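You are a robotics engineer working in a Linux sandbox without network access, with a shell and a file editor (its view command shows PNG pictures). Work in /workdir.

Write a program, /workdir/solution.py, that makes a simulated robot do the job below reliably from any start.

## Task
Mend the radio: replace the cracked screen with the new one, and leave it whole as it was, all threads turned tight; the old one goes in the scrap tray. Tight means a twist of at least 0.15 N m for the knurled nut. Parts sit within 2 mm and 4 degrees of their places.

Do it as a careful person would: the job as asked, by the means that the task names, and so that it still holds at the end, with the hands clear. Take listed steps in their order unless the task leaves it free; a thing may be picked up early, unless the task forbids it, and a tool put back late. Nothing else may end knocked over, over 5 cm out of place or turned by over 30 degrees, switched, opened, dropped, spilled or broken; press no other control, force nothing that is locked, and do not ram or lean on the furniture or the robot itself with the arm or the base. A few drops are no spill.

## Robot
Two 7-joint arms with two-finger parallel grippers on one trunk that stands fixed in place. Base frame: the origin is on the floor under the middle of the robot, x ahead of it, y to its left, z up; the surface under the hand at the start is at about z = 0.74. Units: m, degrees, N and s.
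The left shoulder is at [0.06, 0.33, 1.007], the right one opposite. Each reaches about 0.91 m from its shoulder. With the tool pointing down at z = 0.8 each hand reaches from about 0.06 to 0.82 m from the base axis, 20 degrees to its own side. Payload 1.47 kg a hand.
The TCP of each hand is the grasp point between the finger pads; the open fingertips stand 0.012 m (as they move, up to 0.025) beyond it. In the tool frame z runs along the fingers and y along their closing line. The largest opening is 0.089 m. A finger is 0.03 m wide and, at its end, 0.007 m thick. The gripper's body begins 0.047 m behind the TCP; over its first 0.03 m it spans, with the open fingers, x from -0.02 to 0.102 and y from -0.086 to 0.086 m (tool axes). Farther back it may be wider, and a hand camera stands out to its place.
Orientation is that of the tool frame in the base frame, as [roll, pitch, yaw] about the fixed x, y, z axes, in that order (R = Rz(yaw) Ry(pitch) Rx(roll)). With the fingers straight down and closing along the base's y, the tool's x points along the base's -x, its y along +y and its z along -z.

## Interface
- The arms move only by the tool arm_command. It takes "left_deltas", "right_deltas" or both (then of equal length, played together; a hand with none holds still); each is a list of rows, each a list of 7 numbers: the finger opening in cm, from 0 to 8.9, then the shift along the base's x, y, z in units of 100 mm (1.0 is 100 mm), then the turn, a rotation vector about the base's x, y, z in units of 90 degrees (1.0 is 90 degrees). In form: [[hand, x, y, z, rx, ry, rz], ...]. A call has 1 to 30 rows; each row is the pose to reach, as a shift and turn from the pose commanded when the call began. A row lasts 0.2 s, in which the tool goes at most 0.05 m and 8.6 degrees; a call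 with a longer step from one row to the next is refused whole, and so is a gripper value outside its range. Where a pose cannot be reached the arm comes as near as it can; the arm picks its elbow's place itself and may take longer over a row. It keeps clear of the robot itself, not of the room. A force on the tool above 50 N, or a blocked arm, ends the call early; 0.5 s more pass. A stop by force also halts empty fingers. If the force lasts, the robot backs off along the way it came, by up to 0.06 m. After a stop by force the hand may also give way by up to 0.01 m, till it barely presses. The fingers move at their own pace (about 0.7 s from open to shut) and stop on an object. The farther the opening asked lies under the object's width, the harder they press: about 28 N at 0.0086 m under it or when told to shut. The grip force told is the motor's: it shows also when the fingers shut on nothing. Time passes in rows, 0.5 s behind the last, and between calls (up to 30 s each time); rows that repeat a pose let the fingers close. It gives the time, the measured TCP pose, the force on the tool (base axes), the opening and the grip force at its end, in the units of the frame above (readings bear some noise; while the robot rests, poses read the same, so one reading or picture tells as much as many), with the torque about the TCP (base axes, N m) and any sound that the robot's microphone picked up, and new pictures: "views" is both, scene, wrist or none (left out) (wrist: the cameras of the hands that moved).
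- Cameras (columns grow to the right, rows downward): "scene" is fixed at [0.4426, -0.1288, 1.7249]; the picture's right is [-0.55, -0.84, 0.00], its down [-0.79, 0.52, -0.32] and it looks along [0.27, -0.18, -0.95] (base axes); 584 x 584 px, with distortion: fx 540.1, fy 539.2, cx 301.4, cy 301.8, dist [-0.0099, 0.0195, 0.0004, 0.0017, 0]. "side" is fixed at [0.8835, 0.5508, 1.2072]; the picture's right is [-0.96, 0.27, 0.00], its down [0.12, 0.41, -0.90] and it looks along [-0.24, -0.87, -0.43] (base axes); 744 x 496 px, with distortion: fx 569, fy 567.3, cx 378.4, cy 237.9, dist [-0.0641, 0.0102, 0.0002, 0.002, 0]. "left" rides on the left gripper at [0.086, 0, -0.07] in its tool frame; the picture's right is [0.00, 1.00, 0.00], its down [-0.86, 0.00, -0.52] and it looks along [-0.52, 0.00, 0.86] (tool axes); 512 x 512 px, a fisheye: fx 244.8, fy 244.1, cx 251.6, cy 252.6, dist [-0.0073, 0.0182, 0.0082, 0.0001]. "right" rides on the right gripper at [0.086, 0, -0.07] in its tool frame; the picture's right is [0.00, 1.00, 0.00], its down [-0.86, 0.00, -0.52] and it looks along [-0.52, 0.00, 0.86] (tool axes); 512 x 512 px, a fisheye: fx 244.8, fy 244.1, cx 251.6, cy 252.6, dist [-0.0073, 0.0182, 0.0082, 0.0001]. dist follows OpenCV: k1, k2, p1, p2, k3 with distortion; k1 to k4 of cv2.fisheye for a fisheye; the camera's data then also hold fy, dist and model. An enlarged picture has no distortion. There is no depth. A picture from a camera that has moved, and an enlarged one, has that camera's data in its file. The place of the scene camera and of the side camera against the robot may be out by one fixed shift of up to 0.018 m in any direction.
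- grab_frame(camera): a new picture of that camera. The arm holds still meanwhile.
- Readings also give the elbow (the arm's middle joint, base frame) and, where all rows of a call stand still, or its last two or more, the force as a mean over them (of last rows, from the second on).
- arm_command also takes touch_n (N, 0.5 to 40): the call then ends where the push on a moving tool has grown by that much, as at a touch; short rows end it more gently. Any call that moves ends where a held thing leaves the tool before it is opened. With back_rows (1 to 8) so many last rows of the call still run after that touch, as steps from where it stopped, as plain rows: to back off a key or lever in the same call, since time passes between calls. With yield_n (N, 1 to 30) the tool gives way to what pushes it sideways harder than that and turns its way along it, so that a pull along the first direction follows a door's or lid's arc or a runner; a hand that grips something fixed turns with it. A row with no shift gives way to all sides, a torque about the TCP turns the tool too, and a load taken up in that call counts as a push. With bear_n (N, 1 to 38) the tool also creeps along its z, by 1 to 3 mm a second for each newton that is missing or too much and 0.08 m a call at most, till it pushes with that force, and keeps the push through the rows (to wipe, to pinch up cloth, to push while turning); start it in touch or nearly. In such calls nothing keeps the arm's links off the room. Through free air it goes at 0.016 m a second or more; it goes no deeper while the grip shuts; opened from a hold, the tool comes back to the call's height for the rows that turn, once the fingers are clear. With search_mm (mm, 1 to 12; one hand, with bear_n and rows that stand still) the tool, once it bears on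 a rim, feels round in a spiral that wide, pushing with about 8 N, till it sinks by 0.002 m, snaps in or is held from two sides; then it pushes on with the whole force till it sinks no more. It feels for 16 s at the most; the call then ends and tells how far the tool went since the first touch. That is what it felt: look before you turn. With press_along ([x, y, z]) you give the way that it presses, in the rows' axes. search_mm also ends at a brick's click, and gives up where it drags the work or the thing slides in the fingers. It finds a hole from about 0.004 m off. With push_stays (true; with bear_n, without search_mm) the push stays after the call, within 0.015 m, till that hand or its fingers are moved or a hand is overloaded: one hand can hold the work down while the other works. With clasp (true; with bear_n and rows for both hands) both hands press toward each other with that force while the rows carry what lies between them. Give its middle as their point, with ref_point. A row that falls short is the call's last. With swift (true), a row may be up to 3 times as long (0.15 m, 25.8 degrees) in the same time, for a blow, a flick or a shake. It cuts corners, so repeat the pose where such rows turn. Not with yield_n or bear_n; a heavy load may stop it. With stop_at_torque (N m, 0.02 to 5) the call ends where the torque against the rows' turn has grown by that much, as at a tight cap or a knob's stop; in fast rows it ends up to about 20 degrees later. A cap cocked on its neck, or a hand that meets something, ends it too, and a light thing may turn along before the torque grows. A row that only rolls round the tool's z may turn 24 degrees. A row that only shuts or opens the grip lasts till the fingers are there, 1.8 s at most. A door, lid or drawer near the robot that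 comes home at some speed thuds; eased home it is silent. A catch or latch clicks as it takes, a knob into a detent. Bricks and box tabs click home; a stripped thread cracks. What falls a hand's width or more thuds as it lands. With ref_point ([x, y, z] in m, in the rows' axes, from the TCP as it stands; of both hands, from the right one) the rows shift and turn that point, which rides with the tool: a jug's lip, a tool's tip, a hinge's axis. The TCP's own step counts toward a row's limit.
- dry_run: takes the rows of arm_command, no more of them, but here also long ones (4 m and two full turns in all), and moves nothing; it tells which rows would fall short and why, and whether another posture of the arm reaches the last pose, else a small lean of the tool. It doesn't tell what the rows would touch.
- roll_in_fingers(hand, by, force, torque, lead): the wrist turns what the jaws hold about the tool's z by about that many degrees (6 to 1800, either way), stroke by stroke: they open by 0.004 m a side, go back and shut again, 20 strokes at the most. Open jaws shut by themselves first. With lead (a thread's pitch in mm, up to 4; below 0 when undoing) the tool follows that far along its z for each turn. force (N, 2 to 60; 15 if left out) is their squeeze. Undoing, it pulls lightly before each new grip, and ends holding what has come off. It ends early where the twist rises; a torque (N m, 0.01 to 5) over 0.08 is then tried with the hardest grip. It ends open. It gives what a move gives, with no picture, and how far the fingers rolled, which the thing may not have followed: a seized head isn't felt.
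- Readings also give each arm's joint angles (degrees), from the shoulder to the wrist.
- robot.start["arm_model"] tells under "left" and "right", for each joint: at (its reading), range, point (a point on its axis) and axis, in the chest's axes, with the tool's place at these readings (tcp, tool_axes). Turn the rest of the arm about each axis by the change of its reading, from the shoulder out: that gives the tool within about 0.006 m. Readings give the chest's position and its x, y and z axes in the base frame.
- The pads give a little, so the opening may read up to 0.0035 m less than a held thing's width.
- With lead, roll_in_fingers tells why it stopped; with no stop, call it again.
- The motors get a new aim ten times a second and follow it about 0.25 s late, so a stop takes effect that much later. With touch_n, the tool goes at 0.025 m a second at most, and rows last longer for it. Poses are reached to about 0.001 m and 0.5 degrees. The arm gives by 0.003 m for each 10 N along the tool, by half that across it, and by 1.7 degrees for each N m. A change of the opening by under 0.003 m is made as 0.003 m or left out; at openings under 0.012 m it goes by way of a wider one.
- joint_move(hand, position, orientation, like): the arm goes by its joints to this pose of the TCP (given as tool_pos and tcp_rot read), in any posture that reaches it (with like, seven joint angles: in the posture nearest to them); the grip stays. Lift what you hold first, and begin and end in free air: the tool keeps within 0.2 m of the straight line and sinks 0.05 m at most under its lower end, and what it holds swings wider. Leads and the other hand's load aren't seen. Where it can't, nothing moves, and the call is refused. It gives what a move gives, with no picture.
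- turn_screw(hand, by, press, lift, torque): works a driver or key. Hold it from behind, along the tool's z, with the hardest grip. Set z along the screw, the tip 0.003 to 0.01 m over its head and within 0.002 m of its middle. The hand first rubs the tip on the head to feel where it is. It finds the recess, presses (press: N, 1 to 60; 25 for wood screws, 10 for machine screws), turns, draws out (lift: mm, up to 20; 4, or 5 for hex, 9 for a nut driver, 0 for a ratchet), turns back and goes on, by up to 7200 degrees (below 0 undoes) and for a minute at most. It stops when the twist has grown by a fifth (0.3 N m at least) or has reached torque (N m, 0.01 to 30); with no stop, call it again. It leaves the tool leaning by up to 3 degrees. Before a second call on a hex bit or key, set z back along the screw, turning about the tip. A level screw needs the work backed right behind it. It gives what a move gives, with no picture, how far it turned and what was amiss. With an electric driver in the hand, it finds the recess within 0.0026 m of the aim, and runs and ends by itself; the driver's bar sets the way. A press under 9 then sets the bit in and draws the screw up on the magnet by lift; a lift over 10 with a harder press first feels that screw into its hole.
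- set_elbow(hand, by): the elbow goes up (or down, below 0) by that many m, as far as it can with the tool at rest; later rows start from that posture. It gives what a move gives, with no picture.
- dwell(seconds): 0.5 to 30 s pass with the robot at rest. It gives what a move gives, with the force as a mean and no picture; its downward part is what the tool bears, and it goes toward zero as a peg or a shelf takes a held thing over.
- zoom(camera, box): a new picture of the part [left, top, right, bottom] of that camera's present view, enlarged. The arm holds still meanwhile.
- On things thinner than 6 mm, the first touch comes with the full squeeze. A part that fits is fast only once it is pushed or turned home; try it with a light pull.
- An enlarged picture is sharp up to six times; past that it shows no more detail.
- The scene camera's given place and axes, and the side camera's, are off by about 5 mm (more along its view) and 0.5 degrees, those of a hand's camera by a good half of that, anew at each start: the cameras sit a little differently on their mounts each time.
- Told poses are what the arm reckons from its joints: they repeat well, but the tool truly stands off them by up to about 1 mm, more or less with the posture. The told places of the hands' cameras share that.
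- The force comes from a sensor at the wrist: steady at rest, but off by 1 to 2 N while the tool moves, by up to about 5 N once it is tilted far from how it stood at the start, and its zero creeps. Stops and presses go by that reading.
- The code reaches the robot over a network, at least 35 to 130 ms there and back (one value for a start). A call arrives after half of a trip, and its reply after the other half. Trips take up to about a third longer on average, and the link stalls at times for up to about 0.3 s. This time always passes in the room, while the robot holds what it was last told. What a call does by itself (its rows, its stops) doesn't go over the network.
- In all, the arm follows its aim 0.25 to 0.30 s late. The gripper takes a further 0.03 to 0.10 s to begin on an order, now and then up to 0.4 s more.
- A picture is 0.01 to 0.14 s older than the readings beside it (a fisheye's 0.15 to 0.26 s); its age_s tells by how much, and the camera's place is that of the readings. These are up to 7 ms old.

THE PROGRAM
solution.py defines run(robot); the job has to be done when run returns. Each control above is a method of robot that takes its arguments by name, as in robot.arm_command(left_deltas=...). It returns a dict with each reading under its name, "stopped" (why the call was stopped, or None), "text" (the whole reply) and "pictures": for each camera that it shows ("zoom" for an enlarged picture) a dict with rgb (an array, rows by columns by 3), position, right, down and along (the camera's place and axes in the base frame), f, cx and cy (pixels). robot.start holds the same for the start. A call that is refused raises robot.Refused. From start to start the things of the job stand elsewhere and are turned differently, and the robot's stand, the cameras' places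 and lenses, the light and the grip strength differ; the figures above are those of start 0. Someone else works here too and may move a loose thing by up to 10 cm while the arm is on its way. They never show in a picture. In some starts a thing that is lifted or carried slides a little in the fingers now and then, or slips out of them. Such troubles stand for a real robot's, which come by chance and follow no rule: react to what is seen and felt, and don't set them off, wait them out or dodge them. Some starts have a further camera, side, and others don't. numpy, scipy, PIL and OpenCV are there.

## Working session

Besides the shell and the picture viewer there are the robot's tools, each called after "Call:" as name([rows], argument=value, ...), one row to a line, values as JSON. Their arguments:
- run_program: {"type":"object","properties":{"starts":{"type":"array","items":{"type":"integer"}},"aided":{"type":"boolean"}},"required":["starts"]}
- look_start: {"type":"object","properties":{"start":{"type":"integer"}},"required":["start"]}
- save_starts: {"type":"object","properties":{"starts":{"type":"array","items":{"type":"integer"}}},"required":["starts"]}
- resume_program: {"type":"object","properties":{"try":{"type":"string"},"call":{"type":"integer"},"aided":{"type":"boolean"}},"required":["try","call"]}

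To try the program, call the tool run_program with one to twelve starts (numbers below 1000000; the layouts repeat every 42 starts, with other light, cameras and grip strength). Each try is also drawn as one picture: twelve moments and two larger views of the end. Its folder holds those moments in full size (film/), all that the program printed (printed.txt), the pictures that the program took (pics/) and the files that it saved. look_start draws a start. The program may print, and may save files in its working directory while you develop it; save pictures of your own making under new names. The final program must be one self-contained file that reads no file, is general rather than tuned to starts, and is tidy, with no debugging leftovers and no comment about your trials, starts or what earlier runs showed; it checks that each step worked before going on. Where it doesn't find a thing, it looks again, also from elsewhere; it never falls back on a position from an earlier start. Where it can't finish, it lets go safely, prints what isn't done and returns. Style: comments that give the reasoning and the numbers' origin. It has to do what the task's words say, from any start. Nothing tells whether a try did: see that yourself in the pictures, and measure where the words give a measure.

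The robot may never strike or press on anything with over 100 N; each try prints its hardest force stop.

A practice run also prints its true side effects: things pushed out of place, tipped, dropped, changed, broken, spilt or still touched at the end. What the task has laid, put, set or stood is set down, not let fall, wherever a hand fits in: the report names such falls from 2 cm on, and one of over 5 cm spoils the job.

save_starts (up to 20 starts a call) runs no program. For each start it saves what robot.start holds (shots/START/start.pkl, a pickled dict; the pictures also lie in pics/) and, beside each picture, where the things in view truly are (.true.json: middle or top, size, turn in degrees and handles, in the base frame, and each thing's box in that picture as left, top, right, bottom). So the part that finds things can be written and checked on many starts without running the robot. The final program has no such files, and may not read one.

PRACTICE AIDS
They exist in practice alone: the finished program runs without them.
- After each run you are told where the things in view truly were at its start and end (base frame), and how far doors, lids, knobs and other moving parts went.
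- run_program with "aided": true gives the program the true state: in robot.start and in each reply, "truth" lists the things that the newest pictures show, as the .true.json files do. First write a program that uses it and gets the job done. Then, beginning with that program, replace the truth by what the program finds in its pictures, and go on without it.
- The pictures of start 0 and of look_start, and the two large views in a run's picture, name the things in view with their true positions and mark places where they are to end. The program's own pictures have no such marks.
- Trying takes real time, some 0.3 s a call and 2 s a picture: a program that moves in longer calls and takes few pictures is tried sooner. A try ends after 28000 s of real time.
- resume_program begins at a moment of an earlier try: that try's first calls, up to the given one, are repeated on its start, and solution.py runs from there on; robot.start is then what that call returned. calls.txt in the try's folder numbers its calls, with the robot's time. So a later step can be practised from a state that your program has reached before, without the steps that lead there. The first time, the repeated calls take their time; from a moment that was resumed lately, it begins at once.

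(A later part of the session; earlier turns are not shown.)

Call:
run_program(starts=[0,1,11,37])

```text
start 0: the program ran to its end; ended at 579 s after 342 calls; force stops 0; side effects: none; picture: runs/020_start0/film.png
truly, at the start (base frame, m): radio body middle [0.633, -0.318, 0.773], turned -63.0 degrees; new screen middle [0.694, -0.12, 0.749], turned -157.0 degrees; screen frame middle [0.574, -0.348, 0.775], turned -63.0 degrees; face plate middle [0.615, -0.327, 0.783], turned -63.0 degrees; knurled nut middle [0.541, -0.293, 0.789], turned -63.0 degrees; knurled nut middle [0.6, -0.407, 0.789], turned -63.0 degrees; cracked screen middle [0.574, -0.348, 0.77], turned -63.0 degrees; scrap top [0.789, 0.009, 0.744], turned -90.0 degrees; scrap tray middle [0.789, 0.009, 0.752], turned -90.0 degrees
truly, at the end (base frame, m): radio body middle [0.633, -0.317, 0.773], turned -63.0 degrees; new screen middle [0.694, -0.12, 0.749], turned -157.0 degrees; screen frame middle [0.574, -0.347, 0.775], turned -63.0 degrees; face plate middle [0.615, -0.326, 0.783], turned -63.0 degrees; knurled nut middle [0.46, -0.201, 0.747], turned 22.0 degrees; knurled nut middle [0.575, -0.521, 0.747], turned 19.0 degrees; cracked screen middle [0.574, -0.347, 0.77], turned -63.0 degrees; scrap top [0.789, 0.009, 0.744], turned -90.0 degrees
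d (4.1 3.2 -0.2 | 0.0 0.0 -3.5) q 0.05 pic 334
    [ 563.9 #335] r move 11 [  4.   252.44 136.29 -26.14   2.64 -29.92   9.46]  -> [ 856.1 -192.9  870. ] [180.0, -30.0, 9.7] F [0.5, 0.7, 2.2] Mz -0.05 w 0.04 j 59.8 12.5 | 
  [ 563.9 #336] fit PLATE recognise (939.7 -177.1 739.9 | 0.0 0.0 -115.5) d (-1.5 1.1 -0.1 | 0.0 0.0 1.5) q 0.04 pic 336
  [ 563.9 #336] fit PLATE recognise (1072.9 -221.8 741.1 | 0.0 0.0 50.1) d (-0.5 1.0 1.1 | 0.0 0.0 2.1) q 0.08 pic 336
  [ 563.9 #336] fit PLATE recognise (1074.8 -223.5 740.9 | 0.0 0.0 -129.7) d (0.6 1.6 0.9 | 0.0 0.0 2.3) q 0.07 pic 336
  [ 563.9 #336] fit PLATE recognise (898.7 -179.7 740.0 | 0.0 0.0 -66.8) d (1.9 0.1 0.0 | 0.0 0.0 2.2) q 0.03 pic 336
  [ 563.9 #336] fit PLATE recognise (898.8 -179.7 740.0 | 0.0 0.0 113.2) d (-1.9 -0.1 0.0 | 0.0 0.0 2.2) q 0.03 pic 336
    [ 566.5 #337] r move 7 [   4.     71.69 -106.25  -25.82    2.07  -19.91   -7.64]  -> [ 927.4 -297.7  844.3] [-180.0, -50.0, 2.1] F [0.5, 0.9, 3.3] Mz -0.11 w 0.04 j 73.2 17.0 | 
  [ 566.5 #338] fit PLATE recognise (1056.5 -293.8 740.5 | 0.0 0.0 145.9) d (-0.3 -0.4 0.5 | 0.0 0.0 -1.1) q 0.06 pic 338
  [ 566.5 #338] fit PLATE recognise (1033.2 -166.5 742.4 | 0.0 0.0 -128.8) d (0.9 -0.3 2.4 | 0.0 0.0 0.2) q 0.09 pic 338
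  [ 566.5 #338] fit PLATE recognise (1034.9 -166.4 741.3 | 0.0 0.0 52.3) d (0.3 -0.9 1.3 | 0.0 0.0 1.3) q 0.07 pic 338
  [ 566.5 #338] fit PLATE recognise (1126.7 -405.8 740.2 | 0.0 0.0 -6.3) d (14.6 1.7 0.2 | 0.0 0.0 -0.3) q 0.15 pic 338
  [ 566.5 #338] fit PLATE recognise (1125.0 -389.5 740.1 | 0.0 0.0 -175.4) d (-11.2 -17.7 0.1 | 0.0 0.0 10.6) q 0.12 pic 338
    [ 571.7 #339] r move 20 [   4.   -597.73 -151.65  205.91   17.02   48.22  -40.22]  -> [ 330.1 -450.2 1050. ] [180.0, 0.0, -41.0] F [0.2, 0.2, -0.2] Mz -0.01 w 0.04 j -36.2 16.6 | 
    [ 574.7 #340] l move 12 [   8.88  170.09 -300.    -49.94   10.26  -28.81  -38.3 ]  -> [499.8 149.7 999.7] [180.0, -30.2, 0.3] F [0.6, 1.6, -1.0] Mz -0.11 w 0.0888 j -25.9 16.3 | 
take out the face plate: the face plate is nowhere to be seen
not done: take out the face plate; take out the screen frame; put the cracked screen in the scrap tray; fit the new screen; fit the screen frame; fit the face plate; start the left nut; tighten the left nut; start the right nut; tighten the right nut
    [ 579.0 #342] l move 12 [   8.88 -169.94  300.09   50.09  -10.58   28.79   39.23]  -> [ 330.7  450.2 1049.9] [-179.9, -0.1, 40.1] F [0.9, 0.7, -0.3] Mz 0.02 w 0.0888 j -37.0 8.8 | 
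END clock 579.0 calls 342

start 1: the program ran to its end; ended at 708 s after 410 calls; force stops 0; side effects: none; picture: runs/020_start1/film.png
truly, at the start (base frame, m): radio body middle [0.54, -0.367, 0.773], turned -54.0 degrees; new screen middle [0.466, -0.015, 0.749], turned -12.0 degrees; screen frame middle [0.487, -0.406, 0.775], turned -54.0 degrees; face plate middle [0.524, -0.379, 0.783], turned -54.0 degrees; knurled nut middle [0.446, -0.357, 0.789], turned -54.0 degrees; knurled nut middle [0.522, -0.46, 0.789], turned -54.0 degrees; cracked screen middle [0.487, -0.406, 0.77], turned -54.0 degrees; scrap top [0.637, -0.13, 0.744], turned 110.0 degrees; scrap tray middle [0.637, -0.13, 0.752], turned 110.0 degrees
truly, at the end (base frame, m): radio body middle [0.538, -0.366, 0.773], turned -54.0 degrees; new screen middle [0.485, -0.404, 0.77], turned -54.0 degrees; screen frame middle [0.485, -0.404, 0.775], turned -54.0 degrees; face plate middle [0.522, -0.377, 0.783], turned -54.0 degrees; knurled nut middle [0.444, -0.355, 0.789], turned 131.0 degrees; knurled nut middle [0.518, -0.459, 0.789], turned 149.0 degrees; cracked screen middle [0.636, -0.13, 0.753], turned 19.0 degrees; scrap top [0.637, -0.13, 0.744], turned 110.0 degrees
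ers 1 [4. 0. 0. 0. 0. 0. 0.]  -> [ 518.8 -457.9  816.5] [180.0, -0.1, -169.1] F [0.0, 0.2, -0.4] Mz 0.01 w 0.0396 j 25.4 131.8 | 
    [ 685.4 #398] r roll 13 [  4.   0.   0.   0.  -0.  -0. 300.]  -> [ 519.  -457.6  815.8] [-179.9, 0.2, 131.1] F [0.3, 0.2, -0.4] Mz 0.0 w 0.0396 j 14.4 -148.9 | 
    [ 686.7 #399] r set_fingers 1 [0. 0. 0. 0. 0. 0. 0.]  -> [ 518.6 -458.3  815.8] [-179.8, 0.1, 130.9] F [-1.4, -1.5, -0.1] Mz 0.01 w 0.0248 j 14.4 -148.7 | 
    [ 692.5 #400] r roll 26 [   0.    0.    0.    0.    0.    0. -300.] {'stop_at_torque': 0.2} -> [ 518.6 -458.5  815. ] [179.9, -0.1, -169.0] F [-0.2, 0.0, -0.2] Mz -0.03 w 0.0248 j 24.6 132.5 | 
    [ 693.5 #401] r set_fingers 1 [4. 0. 0. 0. 0. 0. 0.]  -> [ 519.3 -457.7  816.2] [179.9, -0.1, -169.0] F [0.2, 0.3, -0.4] Mz 0.01 w 0.0396 j 24.5 132.7 | 
    [ 696.8 #402] r roll 13 [  4.   0.   0.   0.  -0.  -0. 300.]  -> [ 518.3 -458.2  815.9] [179.9, 0.1, 130.9] F [0.0, 0.4, -0.3] Mz -0.01 w 0.0396 j 14.2 -148.5 | 
    [ 698.2 #403] r set_fingers 1 [0. 0. 0. 0. 0. 0. 0.]  -> [ 518.1 -458.1  815.8] [179.9, 0.1, 130.8] F [-0.1, 0.2, -0.3] Mz 0.01 w 0.0241 j 14.2 -148.4 | 
    [ 700.5 #404] r roll 26 [   0.    0.    0.    0.    0.    0. -300.] {'stop_at_torque': 0.2} -> [ 518.6 -458.2  815.6] [179.9, 0.1, 52.7] F [0.1, 0.7, -0.3] Mz -0.17 w 0.0237 j 15.1 -73.8 | stopped in row 8 (right hand): the torque grew by the amount asked; the commanded pose is now the measured one
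    [ 701.3 #405] r roll 1 [ 0.    0.    0.    0.    0.   -0.01 -6.  ]  -> [ 518.8 -457.9  815.6] [179.9, 0.1, 47.8] F [0.0, 0.2, -0.1] Mz 0.26 w 0.0241 j 15.2 -69.0 | 
    [ 702.2 #406] r roll 1 [ 0.    0.    0.    0.    0.   -0.01 -6.  ]  -> [ 518.8 -458.   815.6] [179.9, 0.1, 41.7] F [0.0, 0.1, -0.4] Mz 0.32 w 0.0241 j 15.3 -63.2 | 
    [ 703.1 #407] r roll 1 [ 0.    0.    0.    0.    0.   -0.01 -6.  ]  -> [ 519.3 -457.8  815.7] [179.9, 0.0, 35.6] F [0.3, -0.2, -0.2] Mz 0.35 w 0.0244 j 15.4 -57.4 | 
    [ 704.2 #408] r set_fingers 1 [4. 0. 0. 0. 0. 0. 0.]  -> [ 519.3 -457.8  815.7] [179.9, 0.0, 35.0] F [0.1, 0.2, -0.1] Mz 0.0 w 0.0404 j 15.4 -56.7 | 
done: tighten the right nut
    [ 705.2 #409] r move 2 [ 4.   0.   0.  28.4  0.   0.   0. ]  -> [ 518.3 -458.1  844.2] [179.9, 0.0, 34.9] F [0.1, 0.0, -0.6] Mz 0.0 w 0.0404 j 11.7 -55.1 | 
    [ 707.9 #410] r move 10 [   4.   -188.6     8.2   206.      0.14    0.02   -1.96]  -> [ 329.8 -449.8 1050.1] [179.8, 0.0, 33.3] F [0.0, 0.4, -0.3] Mz 0.0 w 0.0404 j -38.8 -44.9 | 
END clock 707.9 calls 410

start 11: the program ran to its end; ended at 496 s after 293 calls; force stops 0; side effects: none; picture: runs/020_start11/film.png
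truly, at the start (base frame, m): radio body middle [0.678, -0.206, 0.773], turned -138.0 degrees; new screen middle [0.773, -0.007, 0.749], turned -36.0 degrees; screen frame middle [0.634, -0.157, 0.775], turned -138.0 degrees; face plate middle [0.665, -0.192, 0.783], turned -138.0 degrees; knurled nut middle [0.679, -0.112, 0.789], turned -138.0 degrees; knurled nut middle [0.584, -0.197, 0.789], turned -138.0 degrees; cracked screen middle [0.634, -0.157, 0.77], turned -138.0 degrees; scrap top [0.717, 0.262, 0.744], turned -96.0 degrees
truly, at the end (base frame, m): radio body middle [0.677, -0.206, 0.773], turned -138.0 degrees; new screen middle [0.562, 0.072, 0.749], turned 39.0 degrees; screen frame middle [0.525, -0.049, 0.749], turned -139.0 degrees; face plate middle [0.6, -0.44, 0.757], turned -138.0 degrees; knurled nut middle [0.642, 0.006, 0.747], turned -48.0 degrees; knurled nut middle [0.472, -0.229, 0.747], turned -61.0 degrees; cracked screen middle [0.719, 0.262, 0.753], turned 174.0 degrees; scrap top [0.717, 0.262, 0.744], turned -96.0 degrees
    0.01   -0.09   25.77]  -> [531.1  47.5 848.5] [179.8, 0.2, 38.7] F [0.0, 0.1, -0.4] Mz 0.0 w 0.05 j -79.1 36.7 | 
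  [ 477.6 #281] fit SCREEN recognise (562.1 71.9 739.5 | 0.0 0.0 -141.7) d (0.0 0.4 -0.5 | 0.0 0.0 -0.0) q 1.00 pic 281
    [ 478.8 #282] r move 5 [ 5.   31.31 24.6  -4.85  0.08 -0.01 -0.38]  -> [558.   68.6 845. ] [179.9, 0.3, 38.7] F [-0.3, 0.0, -0.3] Mz -0.01 w 0.05 j -79.4 32.4 | 
    [ 479.6 #283] r move 4 [ 5.    4.08  3.32 -1.    0.27 -0.17 -0.37]  -> [560.4  68.8 845.2] [-179.8, -0.1, 38.2] F [-0.4, -0.3, -0.1] Mz 0.0 w 0.05 j -77.5 32.4 | 
    [ 481.5 #284] r move 4 [ 5.    1.68  3.12 -1.2  -0.22 -0.05  0.13]  -> [560.2  69.8 843.5] [-180.0, -0.4, 38.2] F [-0.4, 0.0, -0.1] Mz 0.0 w 0.05 j -79.7 32.9 | 
fit the new screen: the right arm did not get where it was sent
    [ 484.3 #285] r move 11 [   5.     88.61 -264.44   62.5    -0.17    0.36  -25.25]  -> [ 650.5 -192.9  906. ] [-180.0, 0.4, 13.0] F [-0.4, -0.2, -0.1] Mz 0.0 w 0.05 j -75.0 35.1 | 
    [ 485.7 #286] r move 4 [ 5.   -1.69 -1.74  0.    0.09 -0.39 -0.05]  -> [ 648.6 -193.8  906. ] [179.8, -0.1, 13.0] F [-0.3, 0.1, -0.2] Mz 0.0 w 0.05 j -75.0 35.5 | 
  [ 485.7 #287] fit BODY recognise (663.5 -191.6 739.9 | 0.0 0.0 -138.1) d (0.2 0.3 -0.1 | 0.0 0.0 -0.0) q 0.86 pic 287
    [ 488.5 #288] r move 10 [   5.   -117.89  241.31  -57.      0.04    0.05   25.71]  -> [530.5  47.4 849. ] [179.8, -0.2, 38.9] F [-0.2, -0.1, -0.3] Mz 0.0 w 0.05 j -78.3 36.7 | 
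  [ 488.5 #289] fit SCREEN recognise (561.8 72.1 739.7 | 0.0 0.0 -141.6) d (0.1 -0.3 -0.3 | 0.0 0.0 0.0) q 1.00 pic 289
    [ 489.6 #290] r move 5 [ 5.   31.08 25.01 -5.    0.01  0.08 -0.38]  -> [557.7  68.6 844.6] [179.8, 0.0, 38.3] F [-0.4, 0.2, -0.4] Mz 0.0 w 0.05 j -78.7 32.9 | 
    [ 490.4 #291] r move 4 [ 5.    4.13  3.47 -0.6   0.16  0.12  0.07]  -> [558.5  68.6 844.3] [179.8, -0.1, 38.4] F [-0.3, 0.2, 0.0] Mz 0.01 w 0.05 j -78.7 32.8 | 
    [ 491.4 #292] r move 4 [ 5.    3.33  3.47 -0.3   0.09  0.2  -0.03]  -> [558.3  69.4 844.2] [179.8, -0.1, 38.4] F [-0.5, -0.3, 0.0] Mz 0.0 w 0.05 j -78.7 32.8 | 
fit the new screen: the right arm did not get where it was sent
not done: fit the new screen; fit the screen frame; fit the face plate; start the left nut; tighten the left nut; start the right nut; tighten the right nut
    [ 495.8 #293] r move 19 [   5.   -228.3  -519.4   205.8     0.24    0.08  -95.16]  -> [ 330.2 -450.4 1050.2] [-179.7, 0.1, -56.8] F [-0.2, -0.1, -0.4] Mz 0.0 w 0.05 j -82.7 93.9 | 
END clock 495.8 calls 293

start 37: the program ran to its end; ended at 964 s after 568 calls; force stops 0; side effects: none; picture: runs/020_start37/film.png
truly, at the start (base frame, m): radio body middle [0.551, -0.236, 0.773], turned -92.0 degrees; new screen middle [0.608, -0.101, 0.749], turned 37.0 degrees; screen frame middle [0.486, -0.234, 0.775], turned -92.0 degrees; face plate middle [0.532, -0.235, 0.783], turned -92.0 degrees; knurled nut middle [0.484, -0.17, 0.789], turned -92.0 degrees; knurled nut middle [0.479, -0.297, 0.789], turned -92.0 degrees; cracked screen middle [0.486, -0.234, 0.77], turned -92.0 degrees; scrap top [0.866, 0.038, 0.744], turned -94.0 degrees; scrap tray middle [0.866, 0.038, 0.752], turned -94.0 degrees
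truly, at the end (base frame, m): radio body middle [0.545, -0.241, 0.773], turned -92.0 degrees; new screen middle [0.48, -0.238, 0.77], turned 88.0 degrees; screen frame middle [0.48, -0.239, 0.775], turned -92.0 degrees; face plate middle [0.525, -0.241, 0.783], turned -92.0 degrees; knurled nut middle [0.478, -0.175, 0.789], turned 160.0 degrees; knurled nut middle [0.473, -0.302, 0.789], turned -139.0 degrees; cracked screen middle [0.866, 0.039, 0.753], turned 161.0 degrees; scrap top [0.866, 0.038, 0.744], turned -94.0 degrees
. 300.]  -> [ 474.8 -301.5  816.5] [179.9, 0.2, 157.2] F [-0.2, 0.0, -0.7] Mz 0.01 w 0.0401 j -22.1 -128.8 | 
    [ 940.5 #556] r set_fingers 1 [0. 0. 0. 0. 0. 0. 0.]  -> [ 474.4 -302.1  816.3] [-180.0, 0.1, 157.0] F [-0.8, -1.9, -0.4] Mz 0.02 w 0.0247 j -22.0 -128.7 | 
    [ 947.0 #557] r roll 26 [   0.    0.    0.    0.    0.    0. -300.] {'stop_at_torque': 0.2} -> [ 474.2 -301.4  815.4] [180.0, 0.1, -143.2] F [1.1, 0.7, -2.0] Mz 0.0 w 0.0245 j -5.9 151.9 | 
    [ 948.8 #558] r set_fingers 1 [4. 0. 0. 0. 0. 0. 0.]  -> [ 474.8 -301.5  816.1] [180.0, 0.1, -143.2] F [0.1, -0.1, -0.3] Mz 0.0 w 0.0396 j -6.0 151.9 | 
    [ 952.0 #559] r roll 13 [  4.   0.   0.   0.  -0.  -0. 300.]  -> [ 474.1 -301.5  816.3] [-179.9, -0.1, 157.2] F [-0.2, -0.3, -0.6] Mz 0.0 w 0.0396 j -20.7 -130.3 | 
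    [ 953.2 #560] r set_fingers 1 [0. 0. 0. 0. 0. 0. 0.]  -> [ 474.  -302.   816.4] [-179.8, -0.1, 157.0] F [-0.8, -2.1, 0.2] Mz 0.01 w 0.0247 j -20.6 -130.2 | 
    [ 956.3 #561] r roll 26 [   0.    0.    0.    0.    0.    0. -300.] {'stop_at_torque': 0.2} -> [ 474.3 -301.4  815.9] [-179.7, 0.0, 53.9] F [-0.4, 0.2, -0.9] Mz -0.16 w 0.0235 j -9.9 -39.7 | stopped in row 11 (right hand): the torque grew by the amount asked; the commanded pose is now the measured one
    [ 957.1 #562] r roll 1 [ 0.    0.    0.    0.   -0.03  0.02 -6.  ]  -> [ 474.5 -301.3  815.9] [-179.7, 0.0, 48.6] F [0.3, 0.1, -0.7] Mz 0.16 w 0.024 j -9.7 -34.6 | 
    [ 957.9 #563] r roll 1 [ 0.    0.    0.    0.   -0.03  0.02 -6.  ]  -> [ 474.6 -301.3  815.9] [-179.7, 0.0, 42.8] F [0.7, -0.5, -0.5] Mz 0.24 w 0.024 j -9.6 -29.0 | 
    [ 958.7 #564] r roll 1 [ 0.    0.    0.    0.   -0.03  0.02 -6.  ]  -> [ 474.9 -301.1  816. ] [-179.7, 0.0, 37.0] F [0.7, -0.5, -1.1] Mz 0.39 w 0.0245 j -9.5 -23.4 | 
    [ 959.5 #565] r roll 1 [ 0.    0.    0.    0.   -0.03  0.02 -6.  ]  -> [ 474.2 -301.6  816. ] [-179.8, 0.0, 30.5] F [-0.3, 0.3, 0.6] Mz 0.24 w 0.0247 j -8.6 -18.1 | 
    [ 960.5 #566] r set_fingers 1 [4. 0. 0. 0. 0. 0. 0.]  -> [ 474.1 -301.6  815.9] [-179.8, 0.0, 30.0] F [0.1, -0.1, -0.7] Mz -0.01 w 0.0396 j -8.5 -17.5 | 
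done: tighten the right nut
    [ 961.5 #567] r move 2 [ 4.   0.   0.  28.1  0.   0.   0. ]  -> [ 474.1 -301.1  843.5] [-179.8, 0.0, 30.0] F [-0.3, -0.5, -0.6] Mz 0.0 w 0.0396 j -1.8 -24.5 | 
    [ 964.4 #568] r move 11 [   4.   -144.3  -148.6   206.     -0.25   -0.18  -36.36]  -> [ 329.7 -449.8 1050. ] [-180.0, 0.2, -5.9] F [-0.1, 0.0, -0.7] Mz 0.0 w 0.0396 j 41.2 -36.1 | 
END clock 964.4 calls 568
```

```bash
cd /workdir; for s in 0 1 11 37; do echo == $s; grep -v "^  " runs/020_start$s/printed.txt; done; grep -n -B12 -A14 "slipped" runs/020_start0/printed.txt | cut -c1-330 | head -80
```

```text
== 0
done: find the radio, the new screen and the tray
done: unscrew the left nut
done: unscrew the right nut
take out the face plate: the face plate slipped out of the fingers
take out the face plate: the face plate is nowhere to be seen
take out the face plate: the face plate is nowhere to be seen
take out the face plate: the face plate is nowhere to be seen
take out the face plate: the face plate is nowhere to be seen
not done: take out the face plate; take out the screen frame; put the cracked screen in the scrap tray; fit the new screen; fit the screen frame; fit the face plate; start the left nut; tighten the left nut; start the right nut; tighten the right nut
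END clock 579.0 calls 342
== 1
done: find the radio, the new screen and the tray
done: unscrew the left nut
done: unscrew the right nut
done: take out the face plate
done: take out the screen frame
done: put the cracked screen in the scrap tray
fit the new screen: the fingers did not shut on the new screen
done: fit the new screen
done: fit the screen frame
done: fit the face plate
done: start the left nut
done: tighten the left nut
done: start the right nut
done: tighten the right nut
END clock 707.9 calls 410
== 11
done: find the radio, the new screen and the tray
done: unscrew the left nut
done: unscrew the right nut
done: take out the face plate
done: take out the screen frame
done: put the cracked screen in the scrap tray
fit the new screen: the right arm did not get where it was sent
fit the new screen: the right arm did not get where it was sent
fit the new screen: the right arm did not get where it was sent
fit the new screen: the right arm did not get where it was sent
fit the new screen: the right arm did not get where it was sent
not done: fit the new screen; fit the screen frame; fit the face plate; start the left nut; tighten the left nut; start the right nut; tighten the right nut
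END clock 495.8 calls 293
== 37
done: find the radio, the new screen and the tray
done: unscrew the left nut
done: unscrew the right nut
done: take out the face plate
done: take out the screen frame
done: put the cracked screen in the scrap tray
done: fit the new screen
done: fit the screen frame
done: fit the face plate
start the left nut: the left nut did not catch its thread
start the left nut: the left nut did not catch its thread
done: start the left nut
done: tighten the left nut
start the right nut: the right nut did not catch its thread
start the right nut: the right nut did not catch its thread
start the right nut: the radio is not where it was
done: start the right nut
done: tighten the right nut
END clock 964.4 calls 568
171-    [ 284.4 #164] r move 4 [ 4.   0.   0.  75.7  0.   0.   0. ]  -> [ 575.7 -521.1  844.1] [-179.7, 0.2, -52.8] F [0.7, 0.4, -0.2] Mz 0.01 w 0.04 j -65.1 -6.5 | 
172-done: unscrew the right nut
173-    [ 287.1 #165] r move 10 [  4.    24.51 195.37  78.    -0.13  -0.13  53.05]  -> [ 600.4 -325.7  922.3] [-179.9, 0.1, 0.1] F [0.5, 0.3, 0.1] Mz 0.01 w 0.04 j -56.5 -35.3 | 
174-  [ 287.1 #166] fit PLATE recognise (615.7 -325.7 765.0 | 0.0 0.0 -62.8) d (0.1 0.4 -1.0 | 0.0 0.0 -0.0) q 1.00 pic 166
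175-    [ 289.3 #167] r move 7 [  3.5   18.91   1.95 -78.09  -0.02  -0.04  26.85]  -> [ 619.6 -323.7  843.3] [-179.9, 0.3, 27.3] F [0.6, 0.3, 0.0] Mz 0.0 w 0.0352 j -58.5 -62.0 | 
176-    [ 291.4 #168] r move 7 [  3.5   -0.1   -0.04 -33.79   0.01  -0.09  -0.03] {'touch_n': 5} -> [ 619.3 -324.   810.2] [-179.9, 0.3, 27.3] F [0.5, 0.0, 0.0] Mz 0.0 w 0.0352 j -60.6 -63.0 | 
177-    [ 292.6 #169] r set_fingers 1 [0. 0. 0. 0. 0. 0. 0.]  -> [ 619.4 -324.3  810.2] [179.9, -0.1, 27.3] F [0.6, 0.3, 0.3] Mz -0.02 w 0.0141 j -60.5 -63.2 | 
178-    [ 293.7 #170] r move 2 [0. 0. 0. 0. 0. 0. 0.]  -> [ 619.4 -324.3  810.2] [179.9, -0.1, 27.3] F [0.6, 0.0, 0.3] Mz -0.03 w 0.0141 j -60.5 -63.2 | 
179-  [ 293.7 #171] fit PLATE take_hold (615.9 -325.8 766.0 | 0.0 0.0 -62.7) d (0.2 0.1 0.0 | 0.0 0.0 0.1) q 0.73 pic 171
180-  [ 293.7 #171] fit PLATE take_hold (615.9 -325.9 765.3 | -0.2 -0.1 -62.7) d (0.1 -0.1 -0.7 | -0.2 -0.1 -0.0) q 0.97 pic 171
181-    [ 296.0 #172] r move 7 [ 0.    0.    0.   50.19  0.    0.    0.  ]  -> [ 619.8 -324.1  860.8] [180.0, 0.0, 27.3] F [0.8, 0.3, -0.1] Mz 0.0 w 0.0126 j -57.7 -61.8 | 
182-    [ 296.6 #173] r move 14 [   0.    -80.76 -244.72    0.01   -0.04   -0.13    0.11]  -> [ 617.4 -329.5  860.5] [180.0, 0.0, 27.3] F [0.8, 0.2, -0.1] Mz 0.0 w 0.0 j -57.5 -62.4 | stopped in row 1 (right hand): the held thing left the tool; the commanded pose is now the measured one
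183:take out the face plate: the face plate slipped out of the fingers
184-    [ 297.9 #174] r set_fingers 1 [4. 0. 0. 0. 0. 0. 0.]  -> [ 617.4 -329.4  860.4] [-179.9, 0.0, 27.3] F [0.7, 0.4, -0.2] Mz 0.01 w 0.04 j -57.5 -62.4 | 
185-    [ 299.9 #175] r move 7 [  4.   -18.61  -1.4   35.5   -0.    -0.   -27.4 ]  -> [ 598.9 -330.9  896.3] [180.0, -0.2, 0.1] F [0.5, 0.6, -0.1] Mz -0.01 w 0.04 j -57.2 -36.6 | 
186-  [ 299.9 #176] fit PLATE recognise (615.6 -333.1 739.4 | 0.0 0.0 -62.7) d (2.8 0.6 -0.6 | 0.0 0.0 -0.1) q 0.29 pic 176
187-  [ 299.9 #176] fit PLATE recognise (620.1 -330.5 740.2 | 0.0 0.0 -62.7) d (0.7 2.3 0.2 | 0.0 0.0 0.3) q 0.44 pic 176
188-  [ 299.9 #176] fit PLATE recognise (620.1 -330.5 740.2 | 0.0 0.0 117.3) d (-0.7 -2.3 0.2 | 0.0 0.0 0.3) q 0.50 pic 176
189-  [ 299.9 #176] fit PLATE recognise (569.0 -226.7 740.0 | 0.0 0.0 148.8) d (-2.4 -6.3 -0.0 | 0.0 0.0 -1.2) q 0.03 pic 176
190-  [ 299.9 #176] fit PLATE recognise (562.1 -234.9 739.9 | 0.0 0.0 -28.0) d (0.6 -4.3 -0.1 | 0.0 0.0 2.0) q 0.03 pic 176
191-    [ 302.2 #177] r move 5 [ 4.   -0.03  0.   49.91 -0.    0.06 -0.06]  -> [ 598.6 -331.2  945.8] [-180.0, -0.1, -0.4] F [0.7, 0.6, -0.4] Mz -0.01 w 0.04 j -54.7 -34.6 | 
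192-    [ 304.6 #179] r move 5 [  4.    -7.94  -1.85 -49.94   0.     0.03  -0.12]  -> [ 591.1 -332.9  895.9] [180.0, 0.2, -0.4] F [0.6, 0.6, 0.0] Mz 0.0 w 0.04 j -56.8 -36.7 | 
193-  [ 304.6 #180] fit PLATE recognise (604.0 -338.4 742.0 | 0.0 0.0 -62.7) d (4.1 -4.0 2.0 | 0.0 0.0 0.3) q 0.38 pic 180
194-  [ 304.6 #180] fit PLATE recognise (621.0 -330.2 740.2 | 0.0 0.0 -62.7) d (-0.1 1.4 0.2 | 0.0 0.0 0.3) q 0.43 pic 180
195-  [ 304.6 #180] fit PLATE recognise (621.0 -330.2 740.2 | 0.0 0.0 117.3) d (0.1 -1.4 0.2 | 0.0 0.0 0.3) q 0.50 pic 180
196-  [ 304.6 #180] fit PLATE recognise (562.9 -229.0 739.9 | 0.0 0.0 151.6) d (0.8 -4.0 -0.1 | 0.0 0.0 -1.4) q 0.05 pic 180
197-  [ 304.6 #180] fit PLATE recognise (561.2 -232.9 739.9 | 0.0 0.0 -24.1) d (-0.5 -0.2 -0.1 | 0.0 0.0 2.9) q 0.04 pic 180
```

View /workdir/runs/020_start1/film.png

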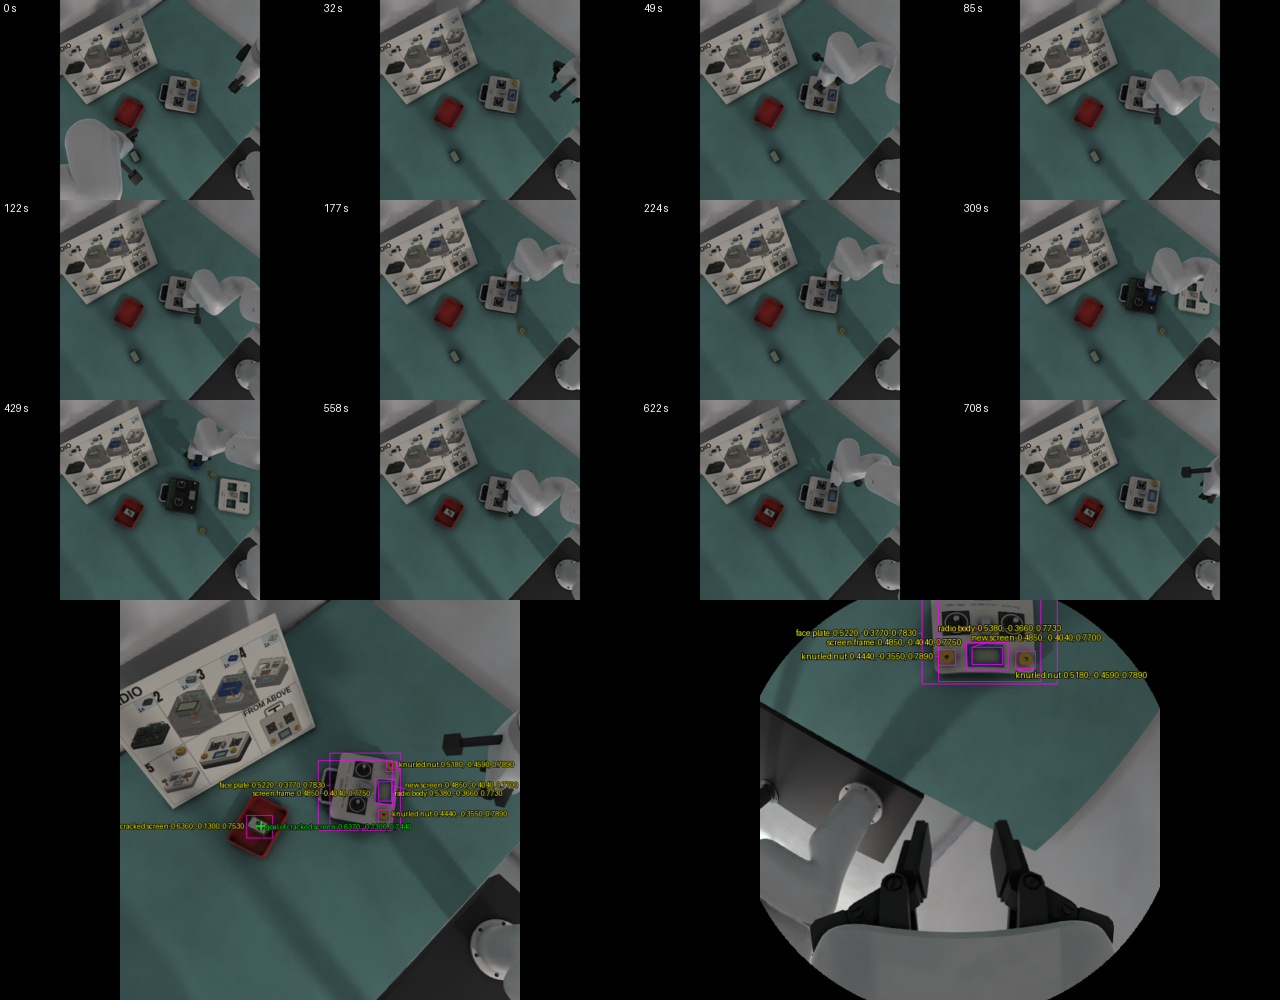

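```bash
cd /workdir && cat > lg.py <<'E'
import sys,re
f,a,b=sys.argv[1],int(sys.argv[2]),int(sys.argv[3]); n=0
for l in open(f'runs/{f}/printed.txt'):
    m=re.search(r'#(\d+)\]',l)
    if m: n=int(m.group(1))
    if a<=n<=b:
        l=re.sub(r'\s+',' ',l.strip()).replace('[ ','[').replace(' ]',']').replace('the commanded pose is now the measured one','').replace('(right hand)','').replace('-0. ','0 ').replace('. ',' ').replace('.]',']').replace("'",'').replace(', ',' ')
        print(l[:int(sys.argv[4]) if len(sys.argv)>4 else 260])
E
grep -n -B3 "did not shut" runs/020_start1/printed.txt | cut -c1-60; python lg.py 020_start1 1 48 200 | head -90
```

```text
253-    [ 377.8 #224] r move 15 [  5.     0.08   0.05 -72.15
254-    [ 379.0 #225] r set_fingers 1 [0. 0. 0. 0. 0. 0. 0.]
255-    [ 380.3 #226] r set_fingers 1 [5. 0. 0. 0. 0. 0. 0.]
256:fit the new screen: the fingers did not shut on the new 
[3.8 #1] l move 15 [8.88 -133 452.1 -9.9 0 0 64.86] -> [329.7 450.1 1049.9] [-179.9 0.1 -115.2] F [0.1 -0.1 0.0] Mz 0.0 w 0.0888 j -38.2 -128.4 |
[5.5 #2] r move 5 [8.88 -28.5 -8.3 -45.9 0 0 15.94] -> [330.1 -449.5 1050.3] [179.9 -0.1 -164.2] F [-0.1 0.1 -0.1] Mz 0.0 w 0.0888 j -40.5 123.6 |
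[12.9 #4] r move 22 [8.88 175.06 71.47 -128.09 0.05 -0.04 157.83] -> [504.9 -378.3 921.9] [179.9 0.1 -6.0] F [-0.2 0.2 -0.2] Mz 0.0 w 0.0888 j -1.2 -0.5 |
[13.8 #5] r move 1 [8.88 0 0 0 0 0 0] -> [505.1 -378.2 922] [179.9 0.1 -6.1] F [0.0 0.2 0.0] Mz 0.0 w 0.0888 j -1.2 -0.4 |
[13.8 #6] fit PLATE recognise (524.7 -381.6 768.7 | 0.0 0.0 -53.6) d (4.1 2.9 2.7 | 0.0 0.0 0.4) q 0.98 pic 6
[18.0 #7] r move 17 [8.88 19.65 -3.25 -6 -0.01 -0.05 -110.16] -> [524.9 -381.8 915.7] [-180.0 -0.1 -116.4] F [-0.1 0.0 -0.1] Mz 0.0 w 0.0888 j 3.1 111.1 |
[18.0 #8] fit PLATE calibrate (521.5 -377.1 766.0 | 0.0 0.0 -53.5) d (-5.5 0.1 0.0 | 0.0 0.0 0.1) q 0.41 pic 8
[18.0 #8] fit PLATE calibrate (521.3 -377.5 768.7 | -0.1 -0.1 -53.5) d (0.2 -0.4 2.7 | -0.1 -0.1 -0.0) q 1.00 pic 8
[22.4 #10] r move 17 [8.88 -59.68 6.69 0.09 0.03 0.02 110.02] -> [465 -375.2 916.3] [-179.9 0.0 -6.2] F [-0.1 0.1 0.1] Mz 0.0 w 0.0888 j -8.8 -3.1 |
[22.4 #11] fit PLATE calibrate (525.0 -381.6 766.0 | 0.0 0.0 -53.4) d (0.2 0.2 0.0 | 0.0 0.0 0.2) q 0.41 pic 11
[22.4 #11] fit PLATE calibrate (524.6 -381.5 768.6 | -0.0 -0.0 -53.5) d (-0.4 -0.2 2.6 | -0.0 -0.0 -0.1) q 0.98 pic 11
[24.4 #13] r move 5 [8.88 59.67 -6.55 -0.09 -0.03 0 -0.04] -> [524.8 -381.2 916.1] [-179.9 0.0 -6.3] F [-0.4 0.1 0.0] Mz 0.0 w 0.0888 j 3.0 0.8 |
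[24.4 #14] fit PLATE calibrate (524.0 -381.6 766.0 | 0.0 0.0 -53.6) d (-0.4 -0.7 0.0 | 0.0 0.0 -0.0) q 0.34 pic 14
[24.4 #14] fit PLATE calibrate (524.4 -381.5 768.8 | 0.1 -0.1 -53.6) d (0.2 0.4 2.8 | 0.1 -0.1 -0.0) q 0.98 pic 14
[28.8 #16] r move 17 [8.88 -0.02 -0.11 -0.03 -0.02 -0.03 109.99] -> [524.3 -381.5 916] [-179.9 -0.1 103.5] F [-0.1 0.0 -0.1] Mz -0.01 w 0.0888 j 3.0 -109.0 |
[28.8 #17] fit PLATE calibrate (527.3 -377.8 766.0 | 0.0 0.0 -53.5) d (-1.5 4.3 0.0 | 0.0 0.0 0.0) q 0.28 pic 17
[28.8 #17] fit PLATE calibrate (527.3 -377.5 768.6 | -0.0 0.1 -53.6) d (-0.3 0.2 2.6 | -0.0 0.1 -0.0) q 0.98 pic 17
[28.8 #18] mount [-2.81 -1.24 2.45 -0.06 -0.09 0.11] misfit 0.9
[31.9 #19] r move 10 [8.88 -194.61 -68.45 134 -0.03 -0.03 -18.58] -> [330.2 -449.5 1049.9] [-179.9 0.0 85.3] F [0.0 0.2 -0.1] Mz 0.0 w 0.0888 j -36.7 -114.6 |
[36.9 #21] r move 15 [8.88 289.81 318.83 -144.97 -0.02 -0.03 -65.55] -> [620.4 -131.2 904.3] [179.8 0.1 19.3] F [-0.2 0.0 0.0] Mz -0.01 w 0.0888 j 33.4 14.8 |
[36.9 #22] fit TRAY recognise (635.9 -129.5 738.5 | 0.0 0.0 109.9) d (-3.9 -0.7 -1.5 | 0.0 0.0 1.9) q 0.81 pic 22
[36.9 #22] fit TRAY recognise (635.9 -129.5 738.5 | 0.0 0.0 109.9) d (1.3 1.8 -1.5 | 0.0 0.0 -1.1) q 0.81 pic 22
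[36.9 #22] fit TRAY recognise (612.2 -63.4 737.6 | 0.0 0.0 108.8) d (-10.9 3.4 -2.4 | 0.0 0.0 0.8) q 0.27 pic 22
[40.9 #23] r move 15 [8.88 -290.03 -318.92 145.21 0.06 -0.04 -58.25] -> [330.1 -450 1050.6] [179.8 -0.1 -38.8] F [-0.1 0.2 -0.2] Mz -0.01 w 0.0888 j -38.0 4.8 |
[45.4 #25] r move 15 [8.88 102.69 417.07 -201.18 0.06 0.03 77.33] -> [432.7 -32.9 849.2] [179.9 -0.1 38.7] F [0.0 0.1 0.1] Mz -0.01 w 0.0888 j 18.6 15.3 |
[45.4 #26] fit SCREEN recognise (466.4 -10.2 740.0 | 0.0 0.0 168.4) d (-2.8 1.6 0.0 | 0.0 0.0 0.4) q 0.60 pic 26
[45.4 #26] fit SCREEN recognise (465.3 -15.3 740.0 | 0.0 0.0 168.3) d (-0.4 0.2 -0.0 | 0.0 0.0 0.3) q 1.00 pic 26
[45.4 #26] fit SCREEN recognise (426.0 40.0 740.0 | 0.0 0.0 0.0) d (0.0 0.0 0.0 | 0.0 0.0 0.0) q 0.00 pic 26
done: find the radio the new screen and the tray
[45.4 #26] spot face plate (345.0 -565.0 740.0 | 0.0 0.0 0.0)
[48.9 #27] r move 13 [8.88 77.12 -347 72.94 0.02 0.04 -44.93] -> [509.8 -380 922] [-179.9 0.3 -6.3] F [-0.2 0.1 0.0] Mz -0.01 w 0.0888 j -0.1 -0.2 |
[48.9 #28] fit PLATE recognise (524.6 -378.1 766.0 | 0.0 0.0 -53.7) d (-2.9 1.9 0.0 | 0.0 0.0 -0.1) q 0.99 pic 28
[50.9 #29] r move 6 [4 -63.45 23.82 -78 -0.04 -0.09 2.46] -> [446.3 -356 843.8] [-180.0 0.1 -3.7] F [-0.2 0.0 0.0] Mz -0.01 w 0.0404 j -5.6 -4.7 |
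[53.0 #30] r roll 7 [4 0 0 0 -0.08 0.01 -157.28] -> [446.2 -355.7 843.9] [-179.9 0.1 -161.3] F [-0.1 -0.1 0.1] Mz -0.01 w 0.0404 j -7.9 149.6 |
[54.4 #31] r move 4 [4 0.02 -0.04 0.06 0 -0.03 0] -> [446.4 -355.9 844] [180.0 0.1 -161.0] F [-0.2 -0.1 0.1] Mz -0.01 w 0.0404 j -7.8 149.3 |
[56.5 #32] r move 7 [4 -0.01 -0.07 -34 -0.01 0.03 -0.03] {touch_n: 5} -> [446.3 -355.7 809.7] [180.0 0.1 -161.0] F [-0.1 0.0 0.0] Mz -0.01 w 0.0404 j 1.8 159.2 |
[57.5 #33] r set_fingers 1 [0 0 0 0 0 0 0] -> [446.3 -356.1 809.9] [180.0 0.1 -161.0] F [-0.1 -0.1 0.0] Mz -0.03 w 0.0237 j 1.7 159.2 |
[60.8 #34] r roll 13 [0 0 0 0 0 0 300] -> [446.4 -355.9 810.8] [-179.8 0.0 138.7] F [-1.4 1.0 2.2] Mz -0.03 w 0.0237 j 27.6 -111.6 |
[62.0 #35] r move 3 [0 0 0 3 0 0 0] -> [446.5 -356.5 811.3] [-179.8 0.0 138.6] F [1.0 -0.4 -5.1] Mz -0.02 w 0.0237 j 27.6 -111.5 |
[62.9 #36] r move 1 [0 0 0 -3 0 0 0] -> [446.2 -356 810.7] [-179.8 0.2 138.7] F [-1.0 0.6 0.8] Mz 0.01 w 0.0237 j 27.5 -111.4 |
[64.3 #37] r set_fingers 1 [4 0 0 0 0 0 0] -> [446.3 -355.9 809.9] [-179.8 0.2 138.6] F [0.0 0.1 -0.1] Mz -0.01 w 0.04 j 27.5 -111.3 |
[67.6 #38] r roll 13 [4 0 0 0 0 0 -300] -> [445.9 -356.4 810.1] [-179.9 -0.1 -161.3] F [-0.2 -0.2 -0.1] Mz -0.01 w 0.04 j 1.4 159.1 |
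[68.4 #39] r move 1 [4 0 0 0.83 0 0 0] -> [446.2 -356.4 810.9] [-179.9 -0.1 -161.0] F [-0.1 0.0 -0.2] Mz -0.01 w 0.04 j 1.2 158.5 |
[69.7 #40] r set_fingers 1 [0 0 0 0 0 0 0] -> [446.1 -356.1 811] [-179.9 -0.1 -161.0] F [-0.2 1.0 0.1] Mz 0.0 w 0.0248 j 1.2 158.5 |
[72.9 #41] r roll 13 [0 0 0 0 0 0 300] -> [446.3 -356.1 812.2] [-179.8 -0.2 138.9] F [-1.9 -0.1 4.7] Mz 0.0 w 0.0248 j 1.6 -140.7 |
[74.1 #42] r move 3 [0 0 0 3 0 0 0] -> [445.9 -356 812.5] [-179.9 -0.1 138.8] F [2.0 -0.7 -5.2] Mz 0.0 w 0.0248 j 1.0 -141.4 |
[75.0 #43] r move 1 [0 0 0 -3 0 0 0] -> [445.7 -355.8 811.9] [-179.8 -0.3 138.8] F [-3.9 1.1 4.0] Mz -0.01 w 0.0248 j 1.7 -140.7 |
[76.5 #44] r set_fingers 1 [4 0 0 0 0 0 0] -> [445.8 -355.8 811.9] [-179.8 -0.2 138.8] F [-0.1 -0.2 -0.2] Mz -0.01 w 0.0396 j 1.5 -140.7 |
[79.7 #45] r roll 13 [4 0 0 0 0 0 -300] -> [446.3 -356 811.1] [-179.8 0.0 -161.3] F [0.1 -0.2 -0.2] Mz -0.01 w 0.0396 j 0.9 158.7 |
[80.5 #46] r move 1 [4 0 0 0.83 0 0 0] -> [446.4 -356 811] [-179.8 0.0 -161.1] F [-0.1 -0.1 -0.2] Mz -0.01 w 0.0396 j 1.0 158.3 |
[81.8 #47] r set_fingers 1 [0 0 0 0 0 0 0] -> [446.2 -355.7 812.1] [-179.9 0.0 -161.0] F [-0.8 1.0 0.1] Mz -0.01 w 0.0248 j 0.7 158.1 |
[85.0 #48] r roll 13 [0 0 0 0 0 0 300] -> [446.1 -356.4 812.9] [-179.9 -0.2 139.0] F [-1.1 0.6 2.7] Mz -0.04 w 0.0248 j 0.7 -142.3 |
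```

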